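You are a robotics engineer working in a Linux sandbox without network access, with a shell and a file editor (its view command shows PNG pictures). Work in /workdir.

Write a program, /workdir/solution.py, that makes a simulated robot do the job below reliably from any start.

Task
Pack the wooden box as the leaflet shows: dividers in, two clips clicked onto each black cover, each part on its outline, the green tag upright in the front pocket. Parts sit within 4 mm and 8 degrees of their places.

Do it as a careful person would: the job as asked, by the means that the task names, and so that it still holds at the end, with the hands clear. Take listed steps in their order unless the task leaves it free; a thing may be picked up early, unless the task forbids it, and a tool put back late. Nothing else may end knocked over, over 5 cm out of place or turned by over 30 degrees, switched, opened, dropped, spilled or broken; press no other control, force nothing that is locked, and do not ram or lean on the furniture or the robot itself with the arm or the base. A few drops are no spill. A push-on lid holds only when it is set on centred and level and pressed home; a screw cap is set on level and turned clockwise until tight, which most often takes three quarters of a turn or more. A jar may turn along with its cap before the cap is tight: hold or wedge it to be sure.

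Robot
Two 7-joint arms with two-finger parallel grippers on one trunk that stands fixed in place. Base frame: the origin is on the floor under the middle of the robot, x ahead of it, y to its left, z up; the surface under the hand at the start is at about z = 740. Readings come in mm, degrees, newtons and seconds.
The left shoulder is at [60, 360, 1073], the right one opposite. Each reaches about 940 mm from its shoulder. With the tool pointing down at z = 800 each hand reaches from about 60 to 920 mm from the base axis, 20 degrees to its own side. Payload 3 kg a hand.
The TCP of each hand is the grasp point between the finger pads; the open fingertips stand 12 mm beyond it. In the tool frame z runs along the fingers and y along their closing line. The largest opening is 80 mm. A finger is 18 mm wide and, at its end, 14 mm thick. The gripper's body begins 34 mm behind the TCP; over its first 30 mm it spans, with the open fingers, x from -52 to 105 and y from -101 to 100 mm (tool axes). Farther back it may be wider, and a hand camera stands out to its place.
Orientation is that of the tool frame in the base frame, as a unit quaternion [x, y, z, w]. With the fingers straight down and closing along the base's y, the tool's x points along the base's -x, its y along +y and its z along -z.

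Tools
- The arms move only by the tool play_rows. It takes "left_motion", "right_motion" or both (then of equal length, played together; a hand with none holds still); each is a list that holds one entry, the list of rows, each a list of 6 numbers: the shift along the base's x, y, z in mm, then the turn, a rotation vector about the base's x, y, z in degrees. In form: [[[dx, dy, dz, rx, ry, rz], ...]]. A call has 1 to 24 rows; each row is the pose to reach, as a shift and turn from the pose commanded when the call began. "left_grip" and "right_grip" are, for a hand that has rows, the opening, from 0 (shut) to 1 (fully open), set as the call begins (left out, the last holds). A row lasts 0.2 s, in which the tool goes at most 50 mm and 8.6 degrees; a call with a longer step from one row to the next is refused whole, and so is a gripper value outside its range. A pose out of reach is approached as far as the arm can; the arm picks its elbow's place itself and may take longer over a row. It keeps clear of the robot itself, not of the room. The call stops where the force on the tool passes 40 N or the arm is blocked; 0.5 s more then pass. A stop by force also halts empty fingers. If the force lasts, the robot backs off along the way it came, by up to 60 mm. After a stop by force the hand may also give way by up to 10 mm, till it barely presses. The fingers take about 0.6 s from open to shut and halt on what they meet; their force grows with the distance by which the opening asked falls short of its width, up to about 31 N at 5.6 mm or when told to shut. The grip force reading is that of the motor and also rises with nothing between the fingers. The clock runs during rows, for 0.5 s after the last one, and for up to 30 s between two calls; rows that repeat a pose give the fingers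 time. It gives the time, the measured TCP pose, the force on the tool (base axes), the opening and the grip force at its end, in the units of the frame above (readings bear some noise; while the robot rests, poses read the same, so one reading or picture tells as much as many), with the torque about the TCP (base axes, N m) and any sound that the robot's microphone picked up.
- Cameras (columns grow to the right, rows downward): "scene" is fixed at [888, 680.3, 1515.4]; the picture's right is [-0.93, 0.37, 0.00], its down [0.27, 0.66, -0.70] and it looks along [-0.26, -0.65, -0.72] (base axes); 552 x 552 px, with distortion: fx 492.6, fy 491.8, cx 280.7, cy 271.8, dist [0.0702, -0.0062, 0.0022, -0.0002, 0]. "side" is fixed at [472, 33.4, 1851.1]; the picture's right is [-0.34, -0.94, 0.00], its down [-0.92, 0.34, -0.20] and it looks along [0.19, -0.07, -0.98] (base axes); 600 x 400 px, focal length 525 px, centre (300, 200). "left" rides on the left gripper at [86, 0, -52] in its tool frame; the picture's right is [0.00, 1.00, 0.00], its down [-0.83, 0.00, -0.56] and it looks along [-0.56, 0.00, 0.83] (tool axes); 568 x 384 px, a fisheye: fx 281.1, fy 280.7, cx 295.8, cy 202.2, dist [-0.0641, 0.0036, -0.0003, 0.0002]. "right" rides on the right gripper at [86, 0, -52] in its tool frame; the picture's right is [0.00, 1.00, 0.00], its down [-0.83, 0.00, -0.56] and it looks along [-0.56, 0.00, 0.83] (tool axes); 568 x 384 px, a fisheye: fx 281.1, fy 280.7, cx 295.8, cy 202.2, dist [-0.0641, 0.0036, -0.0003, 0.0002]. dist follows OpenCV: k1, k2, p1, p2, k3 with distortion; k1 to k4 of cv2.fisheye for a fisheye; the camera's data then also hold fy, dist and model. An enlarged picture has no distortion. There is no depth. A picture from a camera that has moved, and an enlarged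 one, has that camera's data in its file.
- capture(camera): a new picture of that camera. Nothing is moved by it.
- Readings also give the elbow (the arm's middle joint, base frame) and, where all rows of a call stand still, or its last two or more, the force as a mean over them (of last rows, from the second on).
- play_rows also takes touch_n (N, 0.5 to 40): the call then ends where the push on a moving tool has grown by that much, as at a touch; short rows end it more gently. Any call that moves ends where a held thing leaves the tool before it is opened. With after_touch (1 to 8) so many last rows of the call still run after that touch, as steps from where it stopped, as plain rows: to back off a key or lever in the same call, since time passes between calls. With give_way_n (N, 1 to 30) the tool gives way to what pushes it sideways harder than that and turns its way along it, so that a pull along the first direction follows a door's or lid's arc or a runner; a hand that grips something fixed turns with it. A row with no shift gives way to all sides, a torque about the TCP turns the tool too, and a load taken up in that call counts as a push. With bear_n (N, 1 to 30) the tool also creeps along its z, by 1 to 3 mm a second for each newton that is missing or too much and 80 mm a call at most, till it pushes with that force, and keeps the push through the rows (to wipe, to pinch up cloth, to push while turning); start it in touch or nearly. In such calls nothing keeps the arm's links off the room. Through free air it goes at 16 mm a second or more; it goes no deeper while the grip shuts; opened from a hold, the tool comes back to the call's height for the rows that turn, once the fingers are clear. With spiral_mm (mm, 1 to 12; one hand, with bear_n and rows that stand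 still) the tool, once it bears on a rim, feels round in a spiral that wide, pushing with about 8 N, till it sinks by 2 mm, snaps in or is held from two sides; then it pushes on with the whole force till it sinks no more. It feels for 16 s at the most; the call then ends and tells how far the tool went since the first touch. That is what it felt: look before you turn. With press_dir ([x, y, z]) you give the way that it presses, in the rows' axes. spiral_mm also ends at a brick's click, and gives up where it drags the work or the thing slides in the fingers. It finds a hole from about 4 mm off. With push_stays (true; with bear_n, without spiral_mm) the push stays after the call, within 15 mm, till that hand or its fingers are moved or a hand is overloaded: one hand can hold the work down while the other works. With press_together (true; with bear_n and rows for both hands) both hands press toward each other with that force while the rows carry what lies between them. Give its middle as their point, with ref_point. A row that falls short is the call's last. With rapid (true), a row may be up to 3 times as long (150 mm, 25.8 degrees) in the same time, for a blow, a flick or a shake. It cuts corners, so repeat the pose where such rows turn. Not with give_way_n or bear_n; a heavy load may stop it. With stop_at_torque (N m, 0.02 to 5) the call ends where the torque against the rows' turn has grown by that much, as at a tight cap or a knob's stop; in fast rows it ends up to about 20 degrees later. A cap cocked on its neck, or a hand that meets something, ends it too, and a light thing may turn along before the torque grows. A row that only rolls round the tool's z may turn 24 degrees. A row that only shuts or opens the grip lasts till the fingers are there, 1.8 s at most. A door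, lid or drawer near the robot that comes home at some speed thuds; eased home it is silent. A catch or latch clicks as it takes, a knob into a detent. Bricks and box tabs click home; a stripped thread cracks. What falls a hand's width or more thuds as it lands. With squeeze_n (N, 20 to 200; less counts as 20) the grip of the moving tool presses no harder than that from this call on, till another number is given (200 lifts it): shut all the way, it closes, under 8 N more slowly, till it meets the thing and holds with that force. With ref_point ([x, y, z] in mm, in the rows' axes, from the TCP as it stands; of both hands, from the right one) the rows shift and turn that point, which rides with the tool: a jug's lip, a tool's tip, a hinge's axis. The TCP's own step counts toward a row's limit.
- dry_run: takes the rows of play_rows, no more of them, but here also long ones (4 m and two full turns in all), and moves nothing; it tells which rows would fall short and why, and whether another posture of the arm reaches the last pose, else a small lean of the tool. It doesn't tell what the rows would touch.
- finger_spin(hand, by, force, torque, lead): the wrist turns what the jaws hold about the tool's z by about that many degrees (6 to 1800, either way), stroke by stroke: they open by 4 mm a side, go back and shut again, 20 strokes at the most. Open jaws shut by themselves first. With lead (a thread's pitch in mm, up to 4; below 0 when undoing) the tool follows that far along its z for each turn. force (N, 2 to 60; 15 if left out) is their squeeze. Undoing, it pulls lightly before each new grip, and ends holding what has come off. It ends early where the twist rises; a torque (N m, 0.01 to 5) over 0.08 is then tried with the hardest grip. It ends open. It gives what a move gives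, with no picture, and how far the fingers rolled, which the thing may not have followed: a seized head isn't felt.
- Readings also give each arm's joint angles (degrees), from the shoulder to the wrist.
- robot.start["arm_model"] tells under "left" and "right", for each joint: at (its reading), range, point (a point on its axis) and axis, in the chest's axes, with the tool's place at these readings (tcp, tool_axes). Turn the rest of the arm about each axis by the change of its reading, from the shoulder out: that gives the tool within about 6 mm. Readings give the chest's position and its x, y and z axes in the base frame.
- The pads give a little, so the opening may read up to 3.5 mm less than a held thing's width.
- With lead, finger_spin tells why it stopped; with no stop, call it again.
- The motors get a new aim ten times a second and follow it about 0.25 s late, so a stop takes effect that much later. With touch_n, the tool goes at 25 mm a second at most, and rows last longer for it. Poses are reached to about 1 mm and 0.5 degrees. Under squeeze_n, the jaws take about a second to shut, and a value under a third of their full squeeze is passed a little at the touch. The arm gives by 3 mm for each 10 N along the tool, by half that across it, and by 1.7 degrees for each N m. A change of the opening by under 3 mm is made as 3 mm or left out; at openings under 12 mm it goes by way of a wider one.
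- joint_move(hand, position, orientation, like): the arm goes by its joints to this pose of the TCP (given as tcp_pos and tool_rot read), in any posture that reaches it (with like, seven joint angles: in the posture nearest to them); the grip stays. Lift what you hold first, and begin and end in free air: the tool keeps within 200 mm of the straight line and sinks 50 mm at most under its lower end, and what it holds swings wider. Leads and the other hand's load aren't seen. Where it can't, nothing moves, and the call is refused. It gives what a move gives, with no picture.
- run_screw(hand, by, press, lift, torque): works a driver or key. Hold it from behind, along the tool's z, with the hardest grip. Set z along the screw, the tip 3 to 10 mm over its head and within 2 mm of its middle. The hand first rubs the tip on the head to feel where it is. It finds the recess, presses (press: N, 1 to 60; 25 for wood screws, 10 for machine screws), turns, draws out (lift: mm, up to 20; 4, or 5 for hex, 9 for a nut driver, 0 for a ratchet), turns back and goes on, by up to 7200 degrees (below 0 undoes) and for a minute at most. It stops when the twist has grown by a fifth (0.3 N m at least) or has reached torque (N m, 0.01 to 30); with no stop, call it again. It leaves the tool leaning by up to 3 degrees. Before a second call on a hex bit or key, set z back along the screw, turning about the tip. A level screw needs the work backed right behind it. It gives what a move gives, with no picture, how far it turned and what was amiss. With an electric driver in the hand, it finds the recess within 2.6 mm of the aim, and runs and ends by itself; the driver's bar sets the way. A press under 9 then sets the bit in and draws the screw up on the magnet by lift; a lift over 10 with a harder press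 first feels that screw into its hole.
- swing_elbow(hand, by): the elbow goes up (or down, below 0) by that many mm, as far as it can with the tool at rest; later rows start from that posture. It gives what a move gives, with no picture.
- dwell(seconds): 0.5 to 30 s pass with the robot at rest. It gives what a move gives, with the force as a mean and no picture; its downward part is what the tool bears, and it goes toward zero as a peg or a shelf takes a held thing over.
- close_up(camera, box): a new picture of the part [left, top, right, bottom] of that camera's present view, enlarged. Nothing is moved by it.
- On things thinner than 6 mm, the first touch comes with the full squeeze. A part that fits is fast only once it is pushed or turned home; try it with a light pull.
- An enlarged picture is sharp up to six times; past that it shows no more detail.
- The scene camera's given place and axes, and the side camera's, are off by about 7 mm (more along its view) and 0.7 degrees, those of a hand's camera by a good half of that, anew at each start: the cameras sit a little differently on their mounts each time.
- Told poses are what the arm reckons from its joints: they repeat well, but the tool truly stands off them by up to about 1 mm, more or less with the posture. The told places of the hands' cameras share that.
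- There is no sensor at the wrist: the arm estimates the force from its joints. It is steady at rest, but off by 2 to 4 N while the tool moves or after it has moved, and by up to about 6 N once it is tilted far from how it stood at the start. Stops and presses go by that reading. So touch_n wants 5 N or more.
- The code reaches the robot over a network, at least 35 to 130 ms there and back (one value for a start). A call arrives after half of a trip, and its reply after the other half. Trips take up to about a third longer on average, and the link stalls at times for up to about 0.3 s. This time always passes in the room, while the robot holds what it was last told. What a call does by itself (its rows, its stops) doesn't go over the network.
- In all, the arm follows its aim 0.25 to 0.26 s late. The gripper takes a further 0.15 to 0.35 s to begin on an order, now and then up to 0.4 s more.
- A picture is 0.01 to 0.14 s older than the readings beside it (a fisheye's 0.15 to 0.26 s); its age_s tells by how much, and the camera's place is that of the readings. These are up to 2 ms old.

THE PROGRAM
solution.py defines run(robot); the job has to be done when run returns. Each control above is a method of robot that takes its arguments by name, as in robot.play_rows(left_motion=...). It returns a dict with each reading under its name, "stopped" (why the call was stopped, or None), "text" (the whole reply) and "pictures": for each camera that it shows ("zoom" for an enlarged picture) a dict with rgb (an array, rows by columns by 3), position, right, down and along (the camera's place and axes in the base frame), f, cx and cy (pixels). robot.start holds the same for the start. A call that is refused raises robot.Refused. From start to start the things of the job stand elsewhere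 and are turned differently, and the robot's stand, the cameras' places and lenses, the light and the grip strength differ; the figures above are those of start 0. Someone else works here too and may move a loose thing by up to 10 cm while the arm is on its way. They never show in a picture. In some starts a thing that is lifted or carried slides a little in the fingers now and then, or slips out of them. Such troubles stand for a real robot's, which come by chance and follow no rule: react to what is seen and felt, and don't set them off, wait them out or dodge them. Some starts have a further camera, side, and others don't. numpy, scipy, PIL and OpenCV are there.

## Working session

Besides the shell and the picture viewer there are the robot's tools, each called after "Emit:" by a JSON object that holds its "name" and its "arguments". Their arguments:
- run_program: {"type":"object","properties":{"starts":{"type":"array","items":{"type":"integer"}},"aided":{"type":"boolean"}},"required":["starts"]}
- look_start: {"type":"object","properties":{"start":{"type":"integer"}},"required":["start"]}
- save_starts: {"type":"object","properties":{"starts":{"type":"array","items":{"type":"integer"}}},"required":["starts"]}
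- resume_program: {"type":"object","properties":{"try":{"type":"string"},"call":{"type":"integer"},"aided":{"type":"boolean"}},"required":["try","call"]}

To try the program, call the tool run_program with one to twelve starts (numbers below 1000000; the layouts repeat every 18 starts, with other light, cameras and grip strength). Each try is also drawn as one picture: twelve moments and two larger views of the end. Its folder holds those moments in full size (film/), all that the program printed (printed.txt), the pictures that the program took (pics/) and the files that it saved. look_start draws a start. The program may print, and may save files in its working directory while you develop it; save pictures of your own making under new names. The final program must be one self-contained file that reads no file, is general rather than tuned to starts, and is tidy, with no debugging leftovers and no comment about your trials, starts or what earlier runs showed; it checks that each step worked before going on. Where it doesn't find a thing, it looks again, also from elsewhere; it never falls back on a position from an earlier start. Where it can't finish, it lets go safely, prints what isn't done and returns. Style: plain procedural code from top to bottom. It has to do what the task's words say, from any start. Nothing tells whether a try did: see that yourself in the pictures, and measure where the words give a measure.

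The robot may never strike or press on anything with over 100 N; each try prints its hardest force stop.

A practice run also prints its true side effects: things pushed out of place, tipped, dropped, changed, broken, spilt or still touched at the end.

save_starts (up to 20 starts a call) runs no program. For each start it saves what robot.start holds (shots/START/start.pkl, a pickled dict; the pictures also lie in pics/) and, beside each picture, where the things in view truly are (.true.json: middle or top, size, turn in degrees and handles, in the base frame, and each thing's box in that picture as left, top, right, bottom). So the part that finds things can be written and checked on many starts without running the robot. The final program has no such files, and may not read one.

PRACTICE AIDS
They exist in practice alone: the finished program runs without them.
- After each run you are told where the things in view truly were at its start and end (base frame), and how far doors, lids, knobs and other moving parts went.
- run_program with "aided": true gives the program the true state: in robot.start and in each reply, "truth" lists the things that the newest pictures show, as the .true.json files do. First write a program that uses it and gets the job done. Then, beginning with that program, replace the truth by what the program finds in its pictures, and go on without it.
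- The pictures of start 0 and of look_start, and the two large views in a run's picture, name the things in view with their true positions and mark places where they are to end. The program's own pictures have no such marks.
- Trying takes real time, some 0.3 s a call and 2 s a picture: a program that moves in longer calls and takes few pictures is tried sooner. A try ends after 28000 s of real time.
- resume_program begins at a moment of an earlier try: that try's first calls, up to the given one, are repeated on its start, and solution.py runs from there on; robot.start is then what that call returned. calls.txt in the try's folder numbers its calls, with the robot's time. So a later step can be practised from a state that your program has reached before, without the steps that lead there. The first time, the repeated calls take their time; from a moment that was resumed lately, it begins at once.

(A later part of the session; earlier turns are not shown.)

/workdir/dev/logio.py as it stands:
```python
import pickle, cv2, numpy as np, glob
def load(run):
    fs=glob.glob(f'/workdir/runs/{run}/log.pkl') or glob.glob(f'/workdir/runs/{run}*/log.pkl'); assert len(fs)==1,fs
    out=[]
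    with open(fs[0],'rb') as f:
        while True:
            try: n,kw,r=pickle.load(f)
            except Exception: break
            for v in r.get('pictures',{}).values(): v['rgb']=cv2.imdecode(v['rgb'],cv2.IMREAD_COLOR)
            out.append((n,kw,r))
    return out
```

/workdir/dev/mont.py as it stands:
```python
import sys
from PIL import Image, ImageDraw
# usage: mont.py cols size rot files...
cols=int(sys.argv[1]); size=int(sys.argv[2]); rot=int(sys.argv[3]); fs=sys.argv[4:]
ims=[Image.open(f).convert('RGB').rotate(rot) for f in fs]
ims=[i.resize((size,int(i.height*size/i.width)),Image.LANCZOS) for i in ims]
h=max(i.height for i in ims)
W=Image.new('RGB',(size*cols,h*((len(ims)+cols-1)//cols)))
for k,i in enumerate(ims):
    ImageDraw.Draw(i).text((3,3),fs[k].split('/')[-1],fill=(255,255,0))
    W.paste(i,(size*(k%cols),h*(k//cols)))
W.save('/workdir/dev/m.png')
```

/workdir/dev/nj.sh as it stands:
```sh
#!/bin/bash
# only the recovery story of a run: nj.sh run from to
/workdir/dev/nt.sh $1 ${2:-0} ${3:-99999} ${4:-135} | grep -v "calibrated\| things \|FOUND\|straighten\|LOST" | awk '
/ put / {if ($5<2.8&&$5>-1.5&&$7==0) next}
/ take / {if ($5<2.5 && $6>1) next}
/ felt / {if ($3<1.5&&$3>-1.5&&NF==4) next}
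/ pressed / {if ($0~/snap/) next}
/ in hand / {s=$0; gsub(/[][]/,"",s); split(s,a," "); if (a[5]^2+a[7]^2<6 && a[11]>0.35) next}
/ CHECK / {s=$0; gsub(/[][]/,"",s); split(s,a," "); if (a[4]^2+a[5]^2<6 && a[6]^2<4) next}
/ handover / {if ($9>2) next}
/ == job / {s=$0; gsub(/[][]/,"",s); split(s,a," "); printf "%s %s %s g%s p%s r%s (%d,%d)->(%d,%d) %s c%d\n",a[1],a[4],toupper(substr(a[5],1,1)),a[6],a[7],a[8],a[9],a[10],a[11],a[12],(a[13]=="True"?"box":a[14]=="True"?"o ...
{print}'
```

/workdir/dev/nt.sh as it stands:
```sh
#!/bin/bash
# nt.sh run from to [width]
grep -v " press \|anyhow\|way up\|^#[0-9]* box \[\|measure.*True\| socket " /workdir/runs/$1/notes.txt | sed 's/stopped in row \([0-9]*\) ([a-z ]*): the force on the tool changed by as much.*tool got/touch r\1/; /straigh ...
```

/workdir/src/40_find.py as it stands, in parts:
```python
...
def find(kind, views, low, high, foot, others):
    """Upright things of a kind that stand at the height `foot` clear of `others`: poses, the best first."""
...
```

Emit:
{"name": "run_program", "arguments": {"starts": [144,145,146,147,148,149,150,151,152,153,154,155]}}

```text
start 144: the program ran to its end; ended at 976 s after 593 calls; force stops 0; side effects: none; picture: runs/022_start144/film.png
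truly, at the start (base frame, mm): wooden set box middle [710.0, -9.0, 769.0], turned -93.0 degrees; long divider middle [695.0, 230.0, 769.0], turned 0.0 degrees; short divider middle [695.0, 320.0, 769.0], turned 0.0 degrees; short divider middle [695.0, 275.0, 769.0], turned 0.0 degrees; black trim cover middle [482.0, -122.0, 747.0], turned -90.0 degrees; grey pull cup middle [470.0, -296.0, 755.0], turned -59.0 degrees; silver switch bezel middle [612.0, -426.0, 748.0], turned -13.0 degrees; black trim cover middle [715.0, -237.0, 747.0], turned -71.0 degrees; grey pull cup middle [871.0, -305.0, 755.0], turned 40.0 degrees; silver switch bezel middle [737.0, -361.0, 748.0], turned 96.0 degrees; green lot tag middle [785.0, 405.0, 778.0], turned -90.0 degrees; white cover clip middle [473.0, 287.0, 752.0], turned -77.0 degrees; white cover clip middle [645.0, 444.0, 752.0], turned -63.0 degrees; white cover clip middle [665.0, 386.0, 752.0], turned -92.0 degrees; white cover clip middle [727.0, 401.0, 752.0], turned 171.0 degrees
truly, at the end (base frame, mm): wooden set box middle [710.0, -9.0, 769.0], turned -93.0 degrees; long divider middle [715.0, -9.0, 773.0], turned -93.0 degrees; short divider middle [716.0, 38.0, 773.0], turned -3.0 degrees; short divider middle [712.0, -58.0, 773.0], turned -3.0 degrees; black trim cover middle [663.0, 88.0, 757.0], turned -93.0 degrees; grey pull cup middle [659.0, -6.0, 765.0], turned -93.0 degrees; silver switch bezel middle [766.0, -107.0, 758.0], turned 88.0 degrees; black trim cover middle [773.0, 84.0, 757.0], turned 88.0 degrees; grey pull cup middle [770.0, -11.0, 765.0], turned 87.0 degrees; silver switch bezel middle [656.0, -102.0, 758.0], turned 87.0 degrees; green lot tag middle [588.0, -90.0, 792.0],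 turned -93.0 degrees; white cover clip middle [639.0, 90.0, 771.0], turned -103.0 degrees; white cover clip middle [749.0, 85.0, 771.0], turned -158.0 degrees; white cover clip middle [687.0, 87.0, 771.0], turned -35.0 degrees; white cover clip middle [797.0, 83.0, 771.0], turned -48.0 degrees; blue stock tote middle [670.0, -600.0, 777.0], turned -90.0 degrees
The box is packed.

start 145: the program ran to its end; ended at 850 s after 530 calls; force stops 0; side effects: none; picture: runs/022_start145/film.png
truly, at the start (base frame, mm): wooden set box middle [612.0, 18.0, 769.0], turned -28.0 degrees; long divider middle [695.0, 230.0, 769.0], turned 0.0 degrees; short divider middle [695.0, 320.0, 769.0], turned 0.0 degrees; short divider middle [695.0, 275.0, 769.0], turned 0.0 degrees; black trim cover middle [586.0, -234.0, 747.0], turned -96.0 degrees; grey pull cup middle [615.0, -317.0, 755.0], turned -91.0 degrees; silver switch bezel middle [647.0, -421.0, 748.0], turned -175.0 degrees; black trim cover middle [754.0, -252.0, 747.0], turned -95.0 degrees; grey pull cup middle [488.0, -337.0, 755.0], turned 47.0 degrees; silver switch bezel middle [805.0, -327.0, 748.0], turned -92.0 degrees; green lot tag middle [785.0, 405.0, 778.0], turned -90.0 degrees; white cover clip middle [461.0, 294.0, 752.0], turned -88.0 degrees; white cover clip middle [536.0, 381.0, 752.0], turned -85.0 degrees; white cover clip middle [666.0, 391.0, 752.0], turned -49.0 degrees; white cover clip middle [706.0, 435.0, 752.0], turned -90.0 degrees
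truly, at the end (base frame, mm): wooden set box middle [611.0, 19.0, 769.0], turned -28.0 degrees; long divider middle [614.0, 23.0, 773.0], turned -28.0 degrees; short divider middle [571.0, 46.0, 773.0], turned -118.0 degrees; short divider middle [656.0, 0.0, 773.0], turned -118.0 degrees; black trim cover middle [554.0, 117.0, 757.0], turned -28.0 degrees; grey pull cup middle [640.0, 71.0, 765.0], turned -29.0 degrees; silver switch bezel middle [724.0, 25.0, 758.0], turned -28.0 degrees; black trim cover middle [503.0, 21.0, 757.0], turned -29.0 degrees; grey pull cup middle [587.0, -26.0, 765.0], turned -28.0 degrees; silver switch bezel middle [671.0, -71.0, 758.0], turned -28.0 degrees; green lot tag middle [631.0, -125.0, 792.0], turned 152.0 degrees; white cover clip middle [514.0, 42.0, 771.0], turned 142.0 degrees; white cover clip middle [491.0, 0.0, 771.0], turned 149.0 degrees; white cover clip middle [542.0, 96.0, 771.0], turned -51.0 degrees; white cover clip middle [565.0, 138.0, 771.0], turned 158.0 degrees; blue stock tote middle [670.0, 600.0, 777.0], turned -90.0 degrees
The box is packed.

start 146: the program ran to its end; ended at 1723 s after 931 calls; force stops 0; side effects: none; picture: runs/022_start146/film.png
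truly, at the start (base frame, mm): wooden set box middle [657.0, 57.0, 769.0], turned 176.0 degrees; long divider middle [695.0, 230.0, 769.0], turned 0.0 degrees; short divider middle [695.0, 320.0, 769.0], turned 0.0 degrees; short divider middle [695.0, 275.0, 769.0], turned 0.0 degrees; black trim cover middle [572.0, -237.0, 747.0], turned -72.0 degrees; grey pull cup middle [606.0, -356.0, 755.0], turned -109.0 degrees; silver switch bezel middle [404.0, -42.0, 748.0], turned 8.0 degrees; black trim cover middle [713.0, -159.0, 747.0], turned -59.0 degrees; grey pull cup middle [648.0, -456.0, 755.0], turned 102.0 degrees; silver switch bezel middle [890.0, -404.0, 748.0], turned -147.0 degrees; green lot tag middle [785.0, 405.0, 778.0], turned -90.0 degrees; white cover clip middle [467.0, 342.0, 752.0], turned 176.0 degrees; white cover clip middle [561.0, 395.0, 752.0], turned -10.0 degrees; white cover clip middle [603.0, 416.0, 752.0], turned -77.0 degrees; white cover clip middle [671.0, 422.0, 752.0], turned -172.0 degrees; blue stock tote middle [670.0, 600.0, 777.0], turned -90.0 degrees
truly, at the end (base frame, mm): wooden set box middle [654.0, 57.0, 769.0], turned 176.0 degrees; long divider middle [654.0, 52.0, 773.0], turned 176.0 degrees; short divider middle [702.0, 49.0, 773.0], turned -94.0 degrees; short divider middle [606.0, 55.0, 773.0], turned -94.0 degrees; black trim cover middle [752.0, 102.0, 757.0], turned -5.0 degrees; grey pull cup middle [659.0, 107.0, 765.0], turned -4.0 degrees; silver switch bezel middle [563.0, 115.0, 758.0], turned 176.0 degrees; black trim cover middle [745.0, -9.0, 757.0], turned -5.0 degrees; grey pull cup middle [649.0, -2.0, 765.0], turned 175.0 degrees; silver switch bezel middle [555.0, 5.0, 758.0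], turned -5.0 degrees; green lot tag middle [578.0, 181.0, 792.0], turned 175.0 degrees; white cover clip middle [747.0, 15.0, 771.0], turned 70.0 degrees; white cover clip middle [754.0, 126.0, 771.0], turned -33.0 degrees; white cover clip middle [743.0, -33.0, 771.0], turned -123.0 degrees; white cover clip middle [750.0, 78.0, 771.0], turned 101.0 degrees; blue stock tote middle [670.0, 600.0, 777.0], turned -90.0 degrees
The box is packed.

start 147: the program ran to its end; ended at 1111 s after 693 calls; force stops 0; side effects: none; picture: runs/022_start147/film.png
truly, at the start (base frame, mm): wooden set box middle [734.0, -43.0, 769.0], turned 87.0 degrees; long divider middle [745.0, 180.0, 769.0], turned 0.0 degrees; short divider middle [745.0, 270.0, 769.0], turned 0.0 degrees; short divider middle [745.0, 225.0, 769.0], turned 0.0 degrees; black trim cover middle [581.0, -285.0, 747.0], turned -60.0 degrees; grey pull cup middle [932.0, -338.0, 755.0], turned 0.0 degrees; silver switch bezel middle [557.0, -480.0, 748.0], turned 48.0 degrees; black trim cover middle [712.0, -265.0, 747.0], turned -89.0 degrees; grey pull cup middle [722.0, -358.0, 755.0], turned -103.0 degrees; silver switch bezel middle [791.0, -447.0, 748.0], turned -90.0 degrees; green lot tag middle [835.0, 355.0, 778.0], turned -90.0 degrees; white cover clip middle [700.0, 398.0, 752.0], turned -107.0 degrees; white cover clip middle [549.0, 363.0, 752.0], turned -78.0 degrees; white cover clip middle [659.0, 363.0, 752.0], turned -94.0 degrees; white cover clip middle [745.0, 334.0, 752.0], turned -108.0 degrees
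truly, at the end (base frame, mm): wooden set box middle [734.0, -43.0, 769.0], turned 87.0 degrees; long divider middle [729.0, -43.0, 773.0], turned -93.0 degrees; short divider middle [726.0, -91.0, 773.0], turned -3.0 degrees; short divider middle [732.0, 6.0, 773.0], turned -3.0 degrees; black trim cover middle [778.0, -143.0, 757.0], turned -93.0 degrees; grey pull cup middle [674.0, -39.0, 765.0], turned -93.0 degrees; silver switch bezel middle [681.0, 57.0, 758.0], turned 87.0 degrees; black trim cover middle [668.0, -134.0, 757.0], turned -94.0 degrees; grey pull cup middle [784.0, -46.0, 765.0], turned -93.0 degrees; silver switch bezel middle [790.0, 49.0, 758.0], turned 87.0 degrees; green lot tag middle [857.0, 34.0, 792.0], turned -93.0 degrees; white cover clip middle [644.0, -133.0, 771.0], turned 149.0 degrees; white cover clip middle [802.0, -144.0, 771.0], turned -116.0 degrees; white cover clip middle [754.0, -142.0, 771.0], turned 131.0 degrees; white cover clip middle [692.0, -136.0, 771.0], turned -161.0 degrees; blue stock tote middle [720.0, 550.0, 777.0], turned -90.0 degrees
The box is packed.

start 148: the program ran to its end; ended at 2131 s after 1312 calls; force stops 0; side effects: none; picture: runs/022_start148/film.png
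truly, at the start (base frame, mm): wooden set box middle [636.0, 103.0, 769.0], turned -13.0 degrees; long divider middle [695.0, 330.0, 769.0], turned 0.0 degrees; short divider middle [695.0, 420.0, 769.0], turned 0.0 degrees; short divider middle [695.0, 375.0, 769.0], turned 0.0 degrees; black trim cover middle [567.0, -125.0, 747.0], turned -83.0 degrees; grey pull cup middle [473.0, -277.0, 755.0], turned 63.0 degrees; silver switch bezel middle [640.0, -251.0, 748.0], turned 25.0 degrees; black trim cover middle [737.0, -115.0, 747.0], turned -80.0 degrees; grey pull cup middle [415.0, -124.0, 755.0], turned -38.0 degrees; silver switch bezel middle [865.0, -220.0, 748.0], turned 157.0 degrees; green lot tag middle [785.0, 505.0, 778.0], turned -90.0 degrees; white cover clip middle [532.0, 383.0, 752.0], turned 15.0 degrees; white cover clip middle [548.0, 432.0, 752.0], turned -79.0 degrees; white cover clip middle [625.0, 552.0, 752.0], turned 164.0 degrees; white cover clip middle [718.0, 508.0, 752.0], turned -25.0 degrees; blue stock tote middle [670.0, -500.0, 777.0], turned -90.0 degrees
truly, at the end (base frame, mm): wooden set box middle [636.0, 102.0, 769.0], turned -13.0 degrees; long divider middle [637.0, 107.0, 773.0], turned -13.0 degrees; short divider middle [684.0, 95.0, 773.0], turned -103.0 degrees; short divider middle [590.0, 118.0, 773.0], turned -103.0 degrees; black trim cover middle [529.0, 76.0, 757.0], turned -14.0 degrees; grey pull cup middle [649.0, 161.0, 765.0], turned -13.0 degrees; silver switch bezel middle [718.0, 31.0, 758.0], turned 167.0 degrees; black trim cover middle [556.0, 182.0, 757.0], turned -13.0 degrees; grey pull cup middle [624.0, 53.0, 765.0], turned -13.0 degrees; silver switch bezel middle [744.0, 138.0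, 758.0], turned -13.0 degrees; green lot tag middle [692.0, -31.0, 792.0], turned 167.0 degrees; white cover clip middle [561.0, 205.0, 771.0], turned -96.0 degrees; white cover clip middle [523.0, 53.0, 771.0], turned 169.0 degrees; white cover clip middle [534.0, 99.0, 771.0], turned -34.0 degrees; white cover clip middle [550.0, 159.0, 771.0], turned -140.0 degrees; blue stock tote middle [670.0, -500.0, 777.0], turned -90.0 degrees
The box is packed.

start 149: the program ran to its end; ended at 1004 s after 625 calls; force stops 0; side effects: none; picture: runs/022_start149/film.png
truly, at the start (base frame, mm): wooden set box middle [669.0, 89.0, 769.0], turned -96.0 degrees; long divider middle [695.0, 330.0, 769.0], turned 0.0 degrees; short divider middle [695.0, 420.0, 769.0], turned 0.0 degrees; short divider middle [695.0, 375.0, 769.0], turned 0.0 degrees; black trim cover middle [556.0, -161.0, 747.0], turned -114.0 degrees; grey pull cup middle [504.0, -273.0, 755.0], turned 22.0 degrees; silver switch bezel middle [435.0, -133.0, 748.0], turned -62.0 degrees; black trim cover middle [797.0, -133.0, 747.0], turned 97.0 degrees; grey pull cup middle [795.0, -220.0, 755.0], turned -95.0 degrees; silver switch bezel middle [688.0, -358.0, 748.0], turned 124.0 degrees; green lot tag middle [785.0, 505.0, 778.0], turned -90.0 degrees; white cover clip middle [533.0, 503.0, 752.0], turned -90.0 degrees; white cover clip middle [515.0, 429.0, 752.0], turned -124.0 degrees; white cover clip middle [601.0, 503.0, 752.0], turned -82.0 degrees; white cover clip middle [620.0, 550.0, 752.0], turned 127.0 degrees; blue stock tote middle [670.0, -500.0, 777.0], turned -90.0 degrees
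truly, at the end (base frame, mm): wooden set box middle [669.0, 88.0, 769.0], turned -96.0 degrees; long divider middle [674.0, 88.0, 773.0], turned -97.0 degrees; short divider middle [669.0, 40.0, 773.0], turned -6.0 degrees; short divider middle [680.0, 135.0, 773.0], turned -6.0 degrees; black trim cover middle [629.0, 189.0, 757.0], turned -96.0 degrees; grey pull cup middle [619.0, 94.0, 765.0], turned 83.0 degrees; silver switch bezel middle [608.0, -1.0, 758.0], turned -97.0 degrees; black trim cover middle [738.0, 177.0, 757.0], turned -97.0 degrees; grey pull cup middle [728.0, 82.0, 765.0], turned -97.0 degrees; silver switch bezel middle [719.0, -13.0, 758.0], turned 84.0 degrees; green lot tag middle [543.0, 17.0, 792.0], turned -97.0 degrees; white cover clip middle [653.0, 187.0, 771.0], turned -127.0 degrees; white cover clip middle [605.0, 192.0, 771.0], turned 159.0 degrees; white cover clip middle [714.0, 180.0, 771.0], turned -23.0 degrees; white cover clip middle [761.0, 174.0, 771.0], turned 24.0 degrees; blue stock tote middle [670.0, -500.0, 777.0], turned -90.0 degrees
The box is packed.

start 150: the program ran to its end; ended at 4174 s after 1782 calls; force stops 3, the hardest at 43 N; side effects: none; picture: runs/022_start150/film.png
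truly, at the start (base frame, mm): wooden set box middle [730.0, 60.0, 769.0], turned -96.0 degrees; long divider middle [745.0, 280.0, 769.0], turned 0.0 degrees; short divider middle [745.0, 370.0, 769.0], turned 0.0 degrees; short divider middle [745.0, 325.0, 769.0], turned 0.0 degrees; black trim cover middle [654.0, -228.0, 747.0], turned -82.0 degrees; grey pull cup middle [496.0, 28.0, 755.0], turned -4.0 degrees; silver switch bezel middle [535.0, -245.0, 748.0], turned 133.0 degrees; black trim cover middle [824.0, -169.0, 747.0], turned -100.0 degrees; grey pull cup middle [768.0, -303.0, 755.0], turned -135.0 degrees; silver switch bezel middle [815.0, -403.0, 748.0], turned 104.0 degrees; green lot tag middle [835.0, 455.0, 778.0], turned -90.0 degrees; white cover clip middle [599.0, 344.0, 752.0], turned -3.0 degrees; white cover clip middle [526.0, 399.0, 752.0], turned -106.0 degrees; white cover clip middle [706.0, 487.0, 752.0], turned -108.0 degrees; white cover clip middle [754.0, 460.0, 752.0], turned -84.0 degrees
truly, at the end (base frame, mm): wooden set box middle [782.0, 41.0, 769.0], turned -107.0 degrees; long divider middle [778.0, 325.0, 769.0], turned 0.0 degrees; short divider middle [734.0, 278.0, 769.0], turned 0.0 degrees; short divider middle [807.0, 4.0, 752.0], turned -110.0 degrees; black trim cover middle [654.0, -228.0, 747.0], turned -82.0 degrees; grey pull cup middle [496.0, 28.0, 755.0], turned -4.0 degrees; silver switch bezel middle [535.0, -245.0, 748.0], turned 133.0 degrees; black trim cover middle [824.0, -169.0, 747.0], turned -100.0 degrees; grey pull cup middle [768.0, -303.0, 755.0], turned -135.0 degrees; silver switch bezel middle [815.0, -403.0, 748.0], turned 104.0 degrees; green lot tag middle [835.0, 455.0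, 778.0], turned -90.0 degrees; white cover clip middle [599.0, 344.0, 752.0], turned -3.0 degrees; white cover clip middle [526.0, 399.0, 752.0], turned -106.0 degrees; white cover clip middle [706.0, 487.0, 752.0], turned -108.0 degrees; white cover clip middle [754.0, 460.0, 752.0], turned -84.0 degrees; blue stock tote middle [720.0, -550.0, 777.0], turned -90.0 degrees
Stopped: too many attempts have failed
Not packed: short, short, cover, cover, clip, clip, clip, clip, cup, cup, bezel, bezel, tag

start 151: the program ran to its end; ended at 1331 s after 730 calls; force stops 0; side effects: none; picture: runs/022_start151/film.png
truly, at the start (base frame, mm): wooden set box middle [706.0, -24.0, 769.0], turned -94.0 degrees; long divider middle [695.0, 230.0, 769.0], turned 0.0 degrees; short divider middle [695.0, 320.0, 769.0], turned 0.0 degrees; short divider middle [695.0, 275.0, 769.0], turned 0.0 degrees; black trim cover middle [571.0, -250.0, 747.0], turned -89.0 degrees; grey pull cup middle [489.0, -86.0, 755.0], turned -173.0 degrees; silver switch bezel middle [552.0, -335.0, 748.0], turned -60.0 degrees; black trim cover middle [768.0, -235.0, 747.0], turned -88.0 degrees; grey pull cup middle [592.0, -440.0, 755.0], turned -70.0 degrees; silver switch bezel middle [689.0, -343.0, 748.0], turned -102.0 degrees; green lot tag middle [785.0, 405.0, 778.0], turned -90.0 degrees; white cover clip middle [437.0, 352.0, 752.0], turned -86.0 degrees; white cover clip middle [560.0, 426.0, 752.0], turned -176.0 degrees; white cover clip middle [550.0, 331.0, 752.0], turned -64.0 degrees; white cover clip middle [628.0, 427.0, 752.0], turned -84.0 degrees; blue stock tote middle [670.0, -600.0, 777.0], turned -90.0 degrees
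truly, at the end (base frame, mm): wooden set box middle [709.0, -20.0, 769.0], turned -93.0 degrees; long divider middle [714.0, -20.0, 773.0], turned -93.0 degrees; short divider middle [716.0, 28.0, 773.0], turned -3.0 degrees; short divider middle [711.0, -69.0, 773.0], turned -4.0 degrees; black trim cover middle [664.0, 78.0, 757.0], turned -94.0 degrees; grey pull cup middle [658.0, -17.0, 765.0], turned 87.0 degrees; silver switch bezel middle [653.0, -112.0, 758.0], turned 86.0 degrees; black trim cover middle [772.0, 71.0, 757.0], turned 85.0 degrees; grey pull cup middle [769.0, -23.0, 765.0], turned -93.0 degrees; silver switch bezel middle [765.0, -119.0, 758.0], turned -93.0 degrees; green lot tag middle [586.0, -98.0, 792.0], turned -94.0 degrees; white cover clip middle [796.0, 69.0, 771.0], turned -125.0 degrees; white cover clip middle [640.0, 80.0, 771.0], turned 127.0 degrees; white cover clip middle [688.0, 77.0, 771.0], turned -96.0 degrees; white cover clip middle [748.0, 73.0, 771.0], turned -166.0 degrees; blue stock tote middle [670.0, 600.0, 777.0], turned -90.0 degrees
The box is packed.

start 152: the program ran to its end; ended at 717 s after 289 calls; force stops 0; side effects: none; picture: runs/022_start152/film.png
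truly, at the start (base frame, mm): wooden set box middle [640.0, -80.0, 769.0], turned -16.0 degrees; long divider middle [695.0, 130.0, 769.0], turned 0.0 degrees; short divider middle [695.0, 220.0, 769.0], turned 0.0 degrees; short divider middle [695.0, 175.0, 769.0], turned 0.0 degrees; black trim cover middle [604.0, -335.0, 747.0], turned -87.0 degrees; grey pull cup middle [436.0, -345.0, 755.0], turned 32.0 degrees; silver switch bezel middle [769.0, -572.0, 748.0], turned -97.0 degrees; black trim cover middle [810.0, -311.0, 747.0], turned -99.0 degrees; grey pull cup middle [534.0, -543.0, 755.0], turned 148.0 degrees; silver switch bezel middle [898.0, -493.0, 748.0], turned 65.0 degrees; green lot tag middle [785.0, 305.0, 778.0], turned -90.0 degrees; white cover clip middle [463.0, 253.0, 752.0], turned -104.0 degrees; white cover clip middle [555.0, 321.0, 752.0], turned -81.0 degrees; white cover clip middle [574.0, 268.0, 752.0], turned -15.0 degrees; white cover clip middle [851.0, 198.0, 752.0], turned -114.0 degrees
truly, at the end (base frame, mm): wooden set box middle [638.0, -79.0, 769.0], turned -16.0 degrees; long divider middle [640.0, -75.0, 773.0], turned -16.0 degrees; short divider middle [703.0, 72.0, 742.0], turned -8.0 degrees; short divider middle [593.0, -62.0, 773.0], turned -106.0 degrees; black trim cover middle [604.0, -335.0, 747.0], turned -87.0 degrees; grey pull cup middle [436.0, -345.0, 755.0], turned 32.0 degrees; silver switch bezel middle [769.0, -572.0, 748.0], turned -97.0 degrees; black trim cover middle [810.0, -311.0, 747.0], turned -99.0 degrees; grey pull cup middle [534.0, -543.0, 755.0], turned 148.0 degrees; silver switch bezel middle [898.0, -493.0, 748.0], turned 65.0 degrees; green lot tag middle [785.0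, 305.0, 778.0], turned -90.0 degrees; white cover clip middle [463.0, 253.0, 752.0], turned -104.0 degrees; white cover clip middle [555.0, 321.0, 752.0], turned -81.0 degrees; white cover clip middle [574.0, 268.0, 752.0], turned -15.0 degrees; white cover clip middle [851.0, 198.0, 752.0], turned -114.0 degrees; blue stock tote middle [670.0, 500.0, 777.0], turned -90.0 degrees
Stopped: no way was found to bring a short
Not packed: short, cover, cover, clip, clip, clip, clip, cup, cup, bezel, bezel, tag

start 153: the program ran to its end; ended at 872 s after 566 calls; force stops 0; side effects: none; picture: runs/022_start153/film.png
truly, at the start (base frame, mm): wooden set box middle [692.0, -99.0, 769.0], turned -95.0 degrees; long divider middle [695.0, 130.0, 769.0], turned 0.0 degrees; short divider middle [695.0, 220.0, 769.0], turned 0.0 degrees; short divider middle [695.0, 175.0, 769.0], turned 0.0 degrees; black trim cover middle [575.0, -357.0, 747.0], turned -92.0 degrees; grey pull cup middle [479.0, -182.0, 755.0], turned 47.0 degrees; silver switch bezel middle [475.0, -531.0, 748.0], turned -78.0 degrees; black trim cover middle [708.0, -348.0, 747.0], turned -71.0 degrees; grey pull cup middle [485.0, -292.0, 755.0], turned -179.0 degrees; silver switch bezel middle [842.0, -424.0, 748.0], turned -114.0 degrees; green lot tag middle [785.0, 305.0, 778.0], turned -90.0 degrees; white cover clip middle [554.0, 301.0, 752.0], turned -74.0 degrees; white cover clip middle [491.0, 252.0, 752.0], turned -55.0 degrees; white cover clip middle [661.0, 286.0, 752.0], turned -178.0 degrees; white cover clip middle [710.0, 281.0, 752.0], turned -94.0 degrees; blue stock tote middle [670.0, 500.0, 777.0], turned -90.0 degrees
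truly, at the end (base frame, mm): wooden set box middle [692.0, -100.0, 769.0], turned -95.0 degrees; long divider middle [696.0, -100.0, 773.0], turned -95.0 degrees; short divider middle [701.0, -52.0, 773.0], turned -5.0 degrees; short divider middle [692.0, -149.0, 773.0], turned -5.0 degrees; black trim cover middle [650.0, 0.0, 757.0], turned -95.0 degrees; grey pull cup middle [751.0, -105.0, 765.0], turned -95.0 degrees; silver switch bezel middle [633.0, -189.0, 758.0], turned -96.0 degrees; black trim cover middle [759.0, -8.0, 757.0], turned -95.0 degrees; grey pull cup middle [641.0, -95.0, 765.0], turned 84.0 degrees; silver switch bezel middle [744.0, -200.0, 758.0], turned -95.0 degrees; green lot tag middle [568.0, -175.0, 792.0], turned 85.0 degrees; white cover clip middle [674.0, -3.0, 771.0], turned -109.0 degrees; white cover clip middle [626.0, 2.0, 771.0], turned -91.0 degrees; white cover clip middle [735.0, -6.0, 771.0], turned -166.0 degrees; white cover clip middle [782.0, -10.0, 771.0], turned -87.0 degrees; blue stock tote middle [670.0, 500.0, 777.0], turned -90.0 degrees
The box is packed.

start 154: the program ran to its end; ended at 3634 s after 2270 calls; force stops 3, the hardest at 40 N; side effects: none; picture: runs/022_start154/film.png
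truly, at the start (base frame, mm): wooden set box middle [718.0, -38.0, 769.0], turned -89.0 degrees; long divider middle [695.0, 180.0, 769.0], turned 0.0 degrees; short divider middle [695.0, 270.0, 769.0], turned 0.0 degrees; short divider middle [695.0, 225.0, 769.0], turned 0.0 degrees; black trim cover middle [466.0, -237.0, 747.0], turned -122.0 degrees; grey pull cup middle [886.0, -344.0, 755.0], turned 131.0 degrees; silver switch bezel middle [506.0, -511.0, 748.0], turned -112.0 degrees; black trim cover middle [709.0, -327.0, 747.0], turned -102.0 degrees; grey pull cup middle [726.0, -410.0, 755.0], turned -92.0 degrees; silver switch bezel middle [455.0, -358.0, 748.0], turned 116.0 degrees; green lot tag middle [785.0, 355.0, 778.0], turned -90.0 degrees; white cover clip middle [588.0, 390.0, 752.0], turned -69.0 degrees; white cover clip middle [627.0, 335.0, 752.0], turned -117.0 degrees; white cover clip middle [550.0, 303.0, 752.0], turned 139.0 degrees; white cover clip middle [844.0, 244.0, 752.0], turned -64.0 degrees; blue stock tote middle [670.0, 550.0, 777.0], turned -90.0 degrees
truly, at the end (base frame, mm): wooden set box middle [717.0, -39.0, 769.0], turned -89.0 degrees; long divider middle [722.0, -38.0, 773.0], turned -89.0 degrees; short divider middle [495.0, -85.0, 763.0], turned 91.0 degrees; short divider middle [722.0, -87.0, 773.0], turned 1.0 degrees; black trim cover middle [773.0, 58.0, 757.0], turned -89.0 degrees; grey pull cup middle [518.0, -41.0, 755.0], turned -179.0 degrees; silver switch bezel middle [506.0, -511.0, 748.0], turned -112.0 degrees; black trim cover middle [663.0, 57.0, 757.0], turned -90.0 degrees; grey pull cup middle [668.0, -39.0, 765.0], turned -89.0 degrees; silver switch bezel middle [455.0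, -358.0, 748.0], turned 116.0 degrees; green lot tag middle [785.0, 355.0, 778.0], turned -90.0 degrees; white cover clip middle [749.0, 57.0, 771.0], turned -146.0 degrees; white cover clip middle [687.0, 57.0, 771.0], turned -56.0 degrees; white cover clip middle [639.0, 57.0, 771.0], turned 115.0 degrees; white cover clip middle [797.0, 58.0, 771.0], turned -57.0 degrees; blue stock tote middle [670.0, 550.0, 777.0], turned -90.0 degrees
Stopped: too many attempts have failed
Not packed: cup, bezel, bezel, tag

start 155: the program ran to its end; ended at 906 s after 572 calls; force stops 0; side effects: none; picture: runs/022_start155/film.png
truly, at the start (base frame, mm): wooden set box middle [577.0, -40.0, 769.0], turned -179.0 degrees; long divider middle [695.0, 130.0, 769.0], turned 0.0 degrees; short divider middle [695.0, 220.0, 769.0], turned 0.0 degrees; short divider middle [695.0, 175.0, 769.0], turned 0.0 degrees; black trim cover middle [618.0, -327.0, 747.0], turned -92.0 degrees; grey pull cup middle [587.0, -432.0, 755.0], turned 45.0 degrees; silver switch bezel middle [670.0, -214.0, 748.0], turned 87.0 degrees; black trim cover middle [778.0, -297.0, 747.0], turned -71.0 degrees; grey pull cup middle [825.0, -474.0, 755.0], turned 140.0 degrees; silver switch bezel middle [506.0, -317.0, 748.0], turned -2.0 degrees; green lot tag middle [785.0, 305.0, 778.0], turned -90.0 degrees; white cover clip middle [603.0, 346.0, 752.0], turned -69.0 degrees; white cover clip middle [519.0, 284.0, 752.0], turned -47.0 degrees; white cover clip middle [544.0, 241.0, 752.0], turned -104.0 degrees; white cover clip middle [728.0, 314.0, 752.0], turned -44.0 degrees; blue stock tote middle [670.0, 500.0, 777.0], turned -90.0 degrees
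truly, at the end (base frame, mm): wooden set box middle [577.0, -40.0, 769.0], turned -179.0 degrees; long divider middle [577.0, -44.0, 773.0], turned 1.0 degrees; short divider middle [625.0, -42.0, 773.0], turned -89.0 degrees; short divider middle [529.0, -45.0, 773.0], turned -89.0 degrees; black trim cover middle [672.0, 14.0, 757.0], turned 2.0 degrees; grey pull cup middle [576.0, 10.0, 765.0], turned -179.0 degrees; silver switch bezel middle [482.0, -101.0, 758.0], turned 1.0 degrees; black trim cover middle [674.0, -97.0, 757.0], turned 3.0 degrees; grey pull cup middle [578.0, -99.0, 765.0], turned -179.0 degrees; silver switch bezel middle [480.0, 10.0, 758.0], turned 2.0 degrees; green lot tag middle [489.0, 76.0, 792.0], turned -179.0 degrees; white cover clip middle [672.0, -73.0, 771.0], turned 162.0 degrees; white cover clip middle [671.0, 38.0, 771.0], turned -69.0 degrees; white cover clip middle [672.0, -10.0, 771.0], turned 155.0 degrees; white cover clip middle [675.0, -120.0, 771.0], turned 6.0 degrees; blue stock tote middle [670.0, 500.0, 777.0], turned -90.0 degrees
The box is packed.
```

```bash
cd /workdir; cp -r src old/src_022; cp solution.py old/sol_022.py; bash dev/nj.sh 022_start150 0 700 140 | head -70
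```

```text
#46 things
#46 long L g0 p0 r0 (744,280)->(734,60) box c7
#56 stop left stopped in row 7 (left hand): the held thing left the tool; the commanded pose is now the measured one [742.8 237.7 857.1] for
#74 == drag long left [-100.4 -0.0 0.0] [748.5 261.4 795.7] [-160.5 29.4 0.0]
#82 felt -24.41 43.71 0.00
#103 long R g4 p0 r0 (593,300)->(744,281) over c86
#106 stop right None [475.3 231.0 1039.6] for [476.4 250.8 1040.0]
#108 stop right None [475.4 231.1 1039.7] for [481.4 301.4 788.8]
#109 stop right None [475.6 230.9 1037.4] for [480.4 290.3 811.7]
#110 stop right None [475.6 231.0 1037.6] for [479.5 278.3 856.8]
#111 stop right None [475.6 231.0 1037.5] for [479.5 278.4 856.8]
#112 stop right None [475.6 231.0 1037.5] for [479.5 278.4 856.8]
#113 stop right None [475.6 231.0 1037.5] for [476.7 242.2 992.1]
#114 stop right None [475.6 231.0 1037.5] for [476.1 236.6 1014.8]
#114 take long right 279.12 58.00 0.20
#116 stop right None [475.9 231.7 1041.2] for [471.1 236.2 1097.1]
#118 stop right None [475.9 231.7 1041.2] for [473.7 243.9 990.0]
#135 long R g2 p0 r0 (593,300)->(744,281) over c83
#138 stop right None [460.3 241.1 1039.9] for [458.5 263.1 1040.0]
#140 stop right None [460.2 241.6 1039.7] for [457.0 305.8 786.1]
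#141 stop right None [460.2 241.6 1039.7] for [457.6 293.8 817.4]
#142 stop right None [460.2 241.6 1039.7] for [458.1 283.6 860.9]
#143 stop right None [460.2 241.6 1039.7] for [458.1 283.6 860.9]
#144 stop right None [460.2 241.6 1039.7] for [458.1 283.6 860.9]
#145 stop right None [460.2 242.0 1039.0] for [459.8 251.7 994.1]
#146 stop right None [460.3 242.0 1039.0] for [460.0 247.0 1016.2]
#146 take long right 283.31 58.00 0.00
#148 stop right None [458.7 241.6 1049.4] for [455.7 246.1 1098.7]
#150 stop right None [459.0 241.3 1049.8] for [473.9 243.9 990.0]
#167 long L g7 p0 r0 (592,301)->(499,268) aside c130
#179 take long left -1.92 0.00 4.10
#225 things
#246 long L g0 p0 r0 (711,325)->(733,58) box c7
#274 short L g0 p0 r0 (744,370)->(739,106) box c5
#291 put short left 22.10 1.10 0
#302 short L g0 p0 r0 (744,371)->(739,106) box c5
#319 put short left 22.60 -1.70 0
#330 short L g0 p0 r0 (745,371)->(739,106) box c5
#347 put short left 19.20 0.20 0
#354 put short left 5.50 3.90 0
#374 short L g0 p0 r0 (744,371)->(741,105) box c5
#393 put short left 21.40 1.50 0
#404 short L g0 p0 r0 (744,325)->(741,105) box c5
#421 put short left 22.60 0.00 0
#432 short L g0 p0 r0 (745,325)->(739,105) box c5
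#449 put short left 48.10 -0.40 0
#460 short L g0 p0 r0 (744,325)->(739,105) box c5
#477 put short left 22.60 -0.90 0
#488 short L g0 p0 r0 (745,325)->(739,105) box c5
#505 put short left 22.60 0.00 0
#516 short L g0 p0 r0 (746,325)->(739,105) box c5
#533 put short left 20.40 -0.40 0
#540 put short left 4.50 1.20 0
#560 short L g0 p0 r0 (746,325)->(742,104) box c5
#578 put short left 22.80 0.40 0
#589 short L g0 p0 r0 (746,325)->(742,104) box c5
#606 put short left 22.80 0.70 0
#617 short L g0 p0 r0 (745,326)->(741,104) box c5
#634 put short left 26.30 0.90 0
#641 put short left 6.50 2.80 0
#661 short L g0 p0 r0 (745,325)->(740,103) box c5
#679 put short left 44.80 -0.50 0
#690 short L g0 p0 r0 (744,281)->(740,103) box c5
```

```bash
cd /workdir; bash dev/nj.sh 022_start152 0 700 140 | head -40; echo; bash dev/nj.sh 022_start154 0 1100 140 | head -60
```

```text
#45 things
#45 long L g0 p0 r0 (694,131)->(641,-74) box c7
#71 short L g0 p0 r0 (693,220)->(595,-61) box c6
#81 stop left stopped in row 7 (left hand): the held thing left the tool; the commanded pose is now the measured one [652.8 169.4 857.0] for
#99 short L g0 p0 r0 (693,175)->(593,-61) box c5
#128 short L g10 p0 r0 (689,228)->(695,130) over c71
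#161 put short right 6.30 5.90 0
#183 short L g0 p0 r0 (696,132)->(685,-88) box c9
#192 stop left stopped in row 4 (left hand): the held thing left the tool; the commanded pose is now the measured one [664.1 120.0 856.6] fo
#237 things
#275 things

#45 things
#45 long L g0 p0 r0 (693,180)->(723,-38) box c8
#62 put long left 22.20 0.00 0
#73 long L g0 p0 r0 (695,180)->(721,-38) box c8
#99 short L g0 p0 r0 (693,270)->(721,11) box c7
#125 short L g0 p0 r0 (694,225)->(724,-84) box c7
#151 cover R g0 p0 r0 (466,-237)->(666,57) box c9
#157 measure cover [-1.2 2.5 0.7] 0.16 1.00 False
#174 cover R g0 p0 r0 (710,-327)->(668,56) box c10
#200 cover L g0 p0 r0 (522,-270)->(778,56) box c18
#204 stop left stopped in row 23 (left hand): the force on the tool passed its limit at 40 N (the readings are from after the stop) (hand on
#206 stop left stopped in row 5 (right hand): the force on the tool passed its limit at 40 N (the readings are from after the stop) (hand on
#208 stop left stopped in row 5 (left hand): the force on the tool passed its limit at 40 N (the readings are from after the stop); the comm
#232 clip L g0 p0 r0 (549,303)->(642,59) box c11
#279 clip L g0 p0 r0 (626,334)->(690,58) box c11
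#331 clip L g0 p0 r0 (586,390)->(752,58) box c13
#379 clip L g0 p8 r0 (844,244)->(799,59) box c40
#434 CHECK cover [-3.2 -2.2 -0.0] -6.89
#434 CHECK cover [-3.2 -2.2 -0.0] -6.89
#434 cover L g0 p0 r0 (773,62)->(775,58) box c22
#455 cup R g0 p0 r0 (726,-411)->(667,-38) box c20
#482 cup R g0 p16 r0 (885,-346)->(778,-36) box c42
#507 CHECK cup [-2.8 -0.6 0.0] 0.30
#507 CHECK cup [-2.8 -0.6 0.0] 0.30
#507 cup R g1 p0 r0 (777,-37)->(777,-39) box c59
#514 take cup right 8.30 0.00 4.90
#542 CHECK cup [-26.0 5.9 0.0] 1.00
#542 cup R g0 p8 r0 (783,-11)->(777,-37) box c38
#560 put cup right 23.55 -0.60 0
#563 in hand cup [0.1 0.9 0.1 -0.3 0.0 0.5] 0.17 0.16 14.27
#572 in hand cup [0.0 1.0 0.0 -0.1 0.0 0.5] 0.17 0.18 13.85
#579 put cup right 23.05 0.40 0
#582 in hand cup [-0.0 -1.0 -0.0 0.2 0.0 -0.1] 0.08 0.15 17.50
#588 put cup right 13.15 -0.50 0
#607 cup R g0 p0 r0 (520,-52)->(778,-40) box c27
#624 put cup right 47.19 0.50 0
#627 in hand cup [-2.1 -0.5 1.4 -0.3 -1.3 0.0] 0.49 0.62 3.29
#634 put cup right 45.57 1.30 0
#644 put cup right 46.38 1.90 0
#656 cup R g0 p0 r0 (520,-40)->(777,-40) box c27
#673 put cup right 46.92 0.70 0
#683 put cup right 46.69 1.30 0
#692 put cup right 46.84 1.80 0
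#704 cup R g0 p0 r0 (520,-40)->(778,-40) box c27
#721 put cup right 46.55 0.70 0
#731 put cup right 46.18 1.20 0
#741 put cup right 46.57 1.20 0
#753 cup R g0 p0 r0 (520,-40)->(777,-40) box c27
#770 put cup right 47.53 1.40 0
#780 put cup right 47.92 0.80 0
#790 put cup right 47.83 2.00 0
#802 cup R g0 p0 r0 (520,-40)->(777,-40) box c27
#819 put cup right 47.61 1.30 0
#829 put cup right 47.33 1.00 0
#839 put cup right 47.13 1.30 0
#851 cup R g0 p0 r0 (520,-40)->(777,-40) box c27
#868 put cup right 47.53 1.60 0
#878 put cup right 47.31 1.40 0
#888 put cup right 47.58 1.20 0
#900 cup R g0 p0 r0 (520,-40)->(777,-40) box c27
```

```bash
cd /workdir; bash dev/nt.sh 022_start150 46 276 230 | grep -v " stop right None"; python - <<'E'
import sys; sys.path.insert(0,'dev')
from logio import load
L=load('022_start150')
for i in (106,108,138): print(i,L[i][2]['right_joint angles'],L[i][2]['text'][L[i][2]['text'].find('right hand out'):][:230])
E
ls runs/022_start150 | grep "^o0[012]" | tr '\n' ' '; python dev/mont.py 3 420 0 runs/022_start150/o0074_FOUND.jpg runs/022_start150/o0103_FOUND.jpg runs/022_start150/o0167_FOUND.jpg runs/022_start150/o0246_FOUND.jpg runs/022_start150/o0250_measure.jpg  runs/022_start150/o0189_box.jpg
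```

```text
#46 calibrated left [-3.7 -1.7 5.0 -0.4 -0.3 0.2] [734.6 60.2 750.0] 84.28
#46 things
#46 == job long left 0 0 0 [744.6 280.8] [734.6 60.2] True False 7.30
#54 take long left -0.40 3.30 1.40
#56 stop left stopped in row 7 (left hand): the held thing left the tool; the commanded pose is now the measured one [742.8 237.7 857.1] for [734.6 60.2 857.0]
#56 LOST long [742.8 238.1 813.1]
#74 FOUND long 0.81 [746.8 252.2 770.6] 62.84
#74 == drag long left [-100.4 -0.0 0.0] [748.5 261.4 795.7] [-160.5 29.4 0.0]
#82 felt -24.41 43.71 0.00
#103 FOUND long 0.87 [588.5 278.5 756.7] 85.97
#103 == job long right 4 0 0 [593.1 300.9] [744.8 281.0] False True 86.83
#114 take long right 279.12 58.00 0.20
#135 FOUND long 0.87 [588.7 278.4 756.0] 87.02
#135 == job long right 2 0 0 [593.2 300.9] [744.8 281.0] False True 83.04
#146 take long right 283.31 58.00 0.00
#167 FOUND long 0.88 [588.2 278.6 757.4] 84.34
#167 == job long left 7 0 0 [592.9 301.0] [499.9 268.5] False False 130.46
#168 straighten left [69.3, 4.6, -64.7, 121.2, 5.2, 56.5, 57.6]
#169 straightened left [1.8, -7.1, 2.8, 129.7, 1.2, 67.4, 3.9] None
#179 take long left -1.92 0.00 4.10
#198 FOUND long 0.80 [586.0 250.3 758.5] 123.02
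#225 things
#236 FOUND short 0.79 [554.4 253.7 754.1] 57.51
#246 FOUND clip 0.96 [598.8 344.9 752.0] 0.00
#246 == job long left 0 0 0 [711.2 325.5] [733.7 58.2] True False 7.16
#247 straighten left [59.8, 6.2, -62.6, 119.7, 6.4, 57.5, 57.1]
#248 straightened left [3.2, -7.0, 1.5, 129.8, 1.0, 67.2, 4.2] None
#256 take long left 0.00 3.30 -1.00
#266 put long left 0.20 -0.50 0
#273 felt 0.50 -0.20
#274 == job short left 0 0 0 [744.3 370.7] [739.3 106.7] True False 5.00
106 [41.7, 38.2, 22.2, 69.4, -19.9, 78.8, -89.8] right hand out of reach, approached as far as the arm can: row 24 (row 24: the arm would meet the other arm; short by 20.0 mm and 5.0 degrees)
right joints allow a turn about the tool's z of: [210.0, -120.0]
chest position: [-0.1,
108 [41.7, 38.2, 22.2, 69.4, -19.9, 78.7, -89.8] right hand out of reach, approached as far as the arm can: row 1 (row 1: the arm would meet the other arm; short by 21.0 mm and 5.0 degrees)
right joints allow a turn about the tool's z of: [210.0, -120.0]
chest position: [-0.1, -
138 [49.0, 35.2, 12.4, 72.9, -12.7, 74.2, -91.6] right hand out of reach, approached as far as the arm can: row 24 (row 24: the arm would meet the other arm; short by 20.0 mm and 5.0 degrees)
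right joints allow a turn about the tool's z of: [220.0, -90.0]
chest position: [-0.1, 
o0049_measure.jpg o0064_box.jpg o0074_FOUND.jpg o0093_box.jpg o0103_FOUND.jpg o0123_box.jpg o0135_FOUND.jpg o0155_box.jpg o0167_FOUND.jpg o0188_box.jpg o0198_FOUND.jpg o0225_box.jpg o0236_FOUND.jpg o0246_FOUND.jpg o0251_measure.jpg o0259_box.jpg o0277_measure.jpg o0285_box.jpg Traceback (most recent call last):
  File "/workdir/dev/mont.py", line 5, in <module>
    ims=[Image.open(f).convert('RGB').rotate(rot) for f in fs]
         ~~~~~~~~~~^^^
    fp = builtins.open(filename, "rb")
FileNotFoundError: [Errno 2] No such file or directory: 'runs/022_start150/o0250_measure.jpg'
```

```bash
cd /workdir; python dev/mont.py 3 440 0 runs/022_start150/o0074_FOUND.jpg runs/022_start150/o0103_FOUND.jpg runs/022_start150/o0167_FOUND.jpg runs/022_start150/o0198_FOUND.jpg runs/022_start150/o0236_FOUND.jpg  runs/022_start150/o0251_measure.jpg; grep " things " runs/022_start150/notes.txt | head -2 | cut -c1-250
```

```text
#46 things [('long', 745, 281, 0), ('short', 745, 326, 0), ('short', 744, 371, 0), ('tag', 834, 456, 90), ('cover', 653, -228, 98), ('cover', 823, -170, 79), ('bezel', 534, -246, 133), ('bezel', 813, -404, 104), ('cup', 767, -304, 45), ('cup', 496, 2
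#225 things [('long', 711, 326, 0), ('short', 744, 371, 0), ('tag', 834, 456, 90), ('cover', 653, -227, 97), ('cover', 823, -170, 79), ('bezel', 534, -246, 133), ('bezel', 813, -403, 104), ('cup', 767, -303, 45), ('cup', 496, 28, 176), ('clip', 704, 
```

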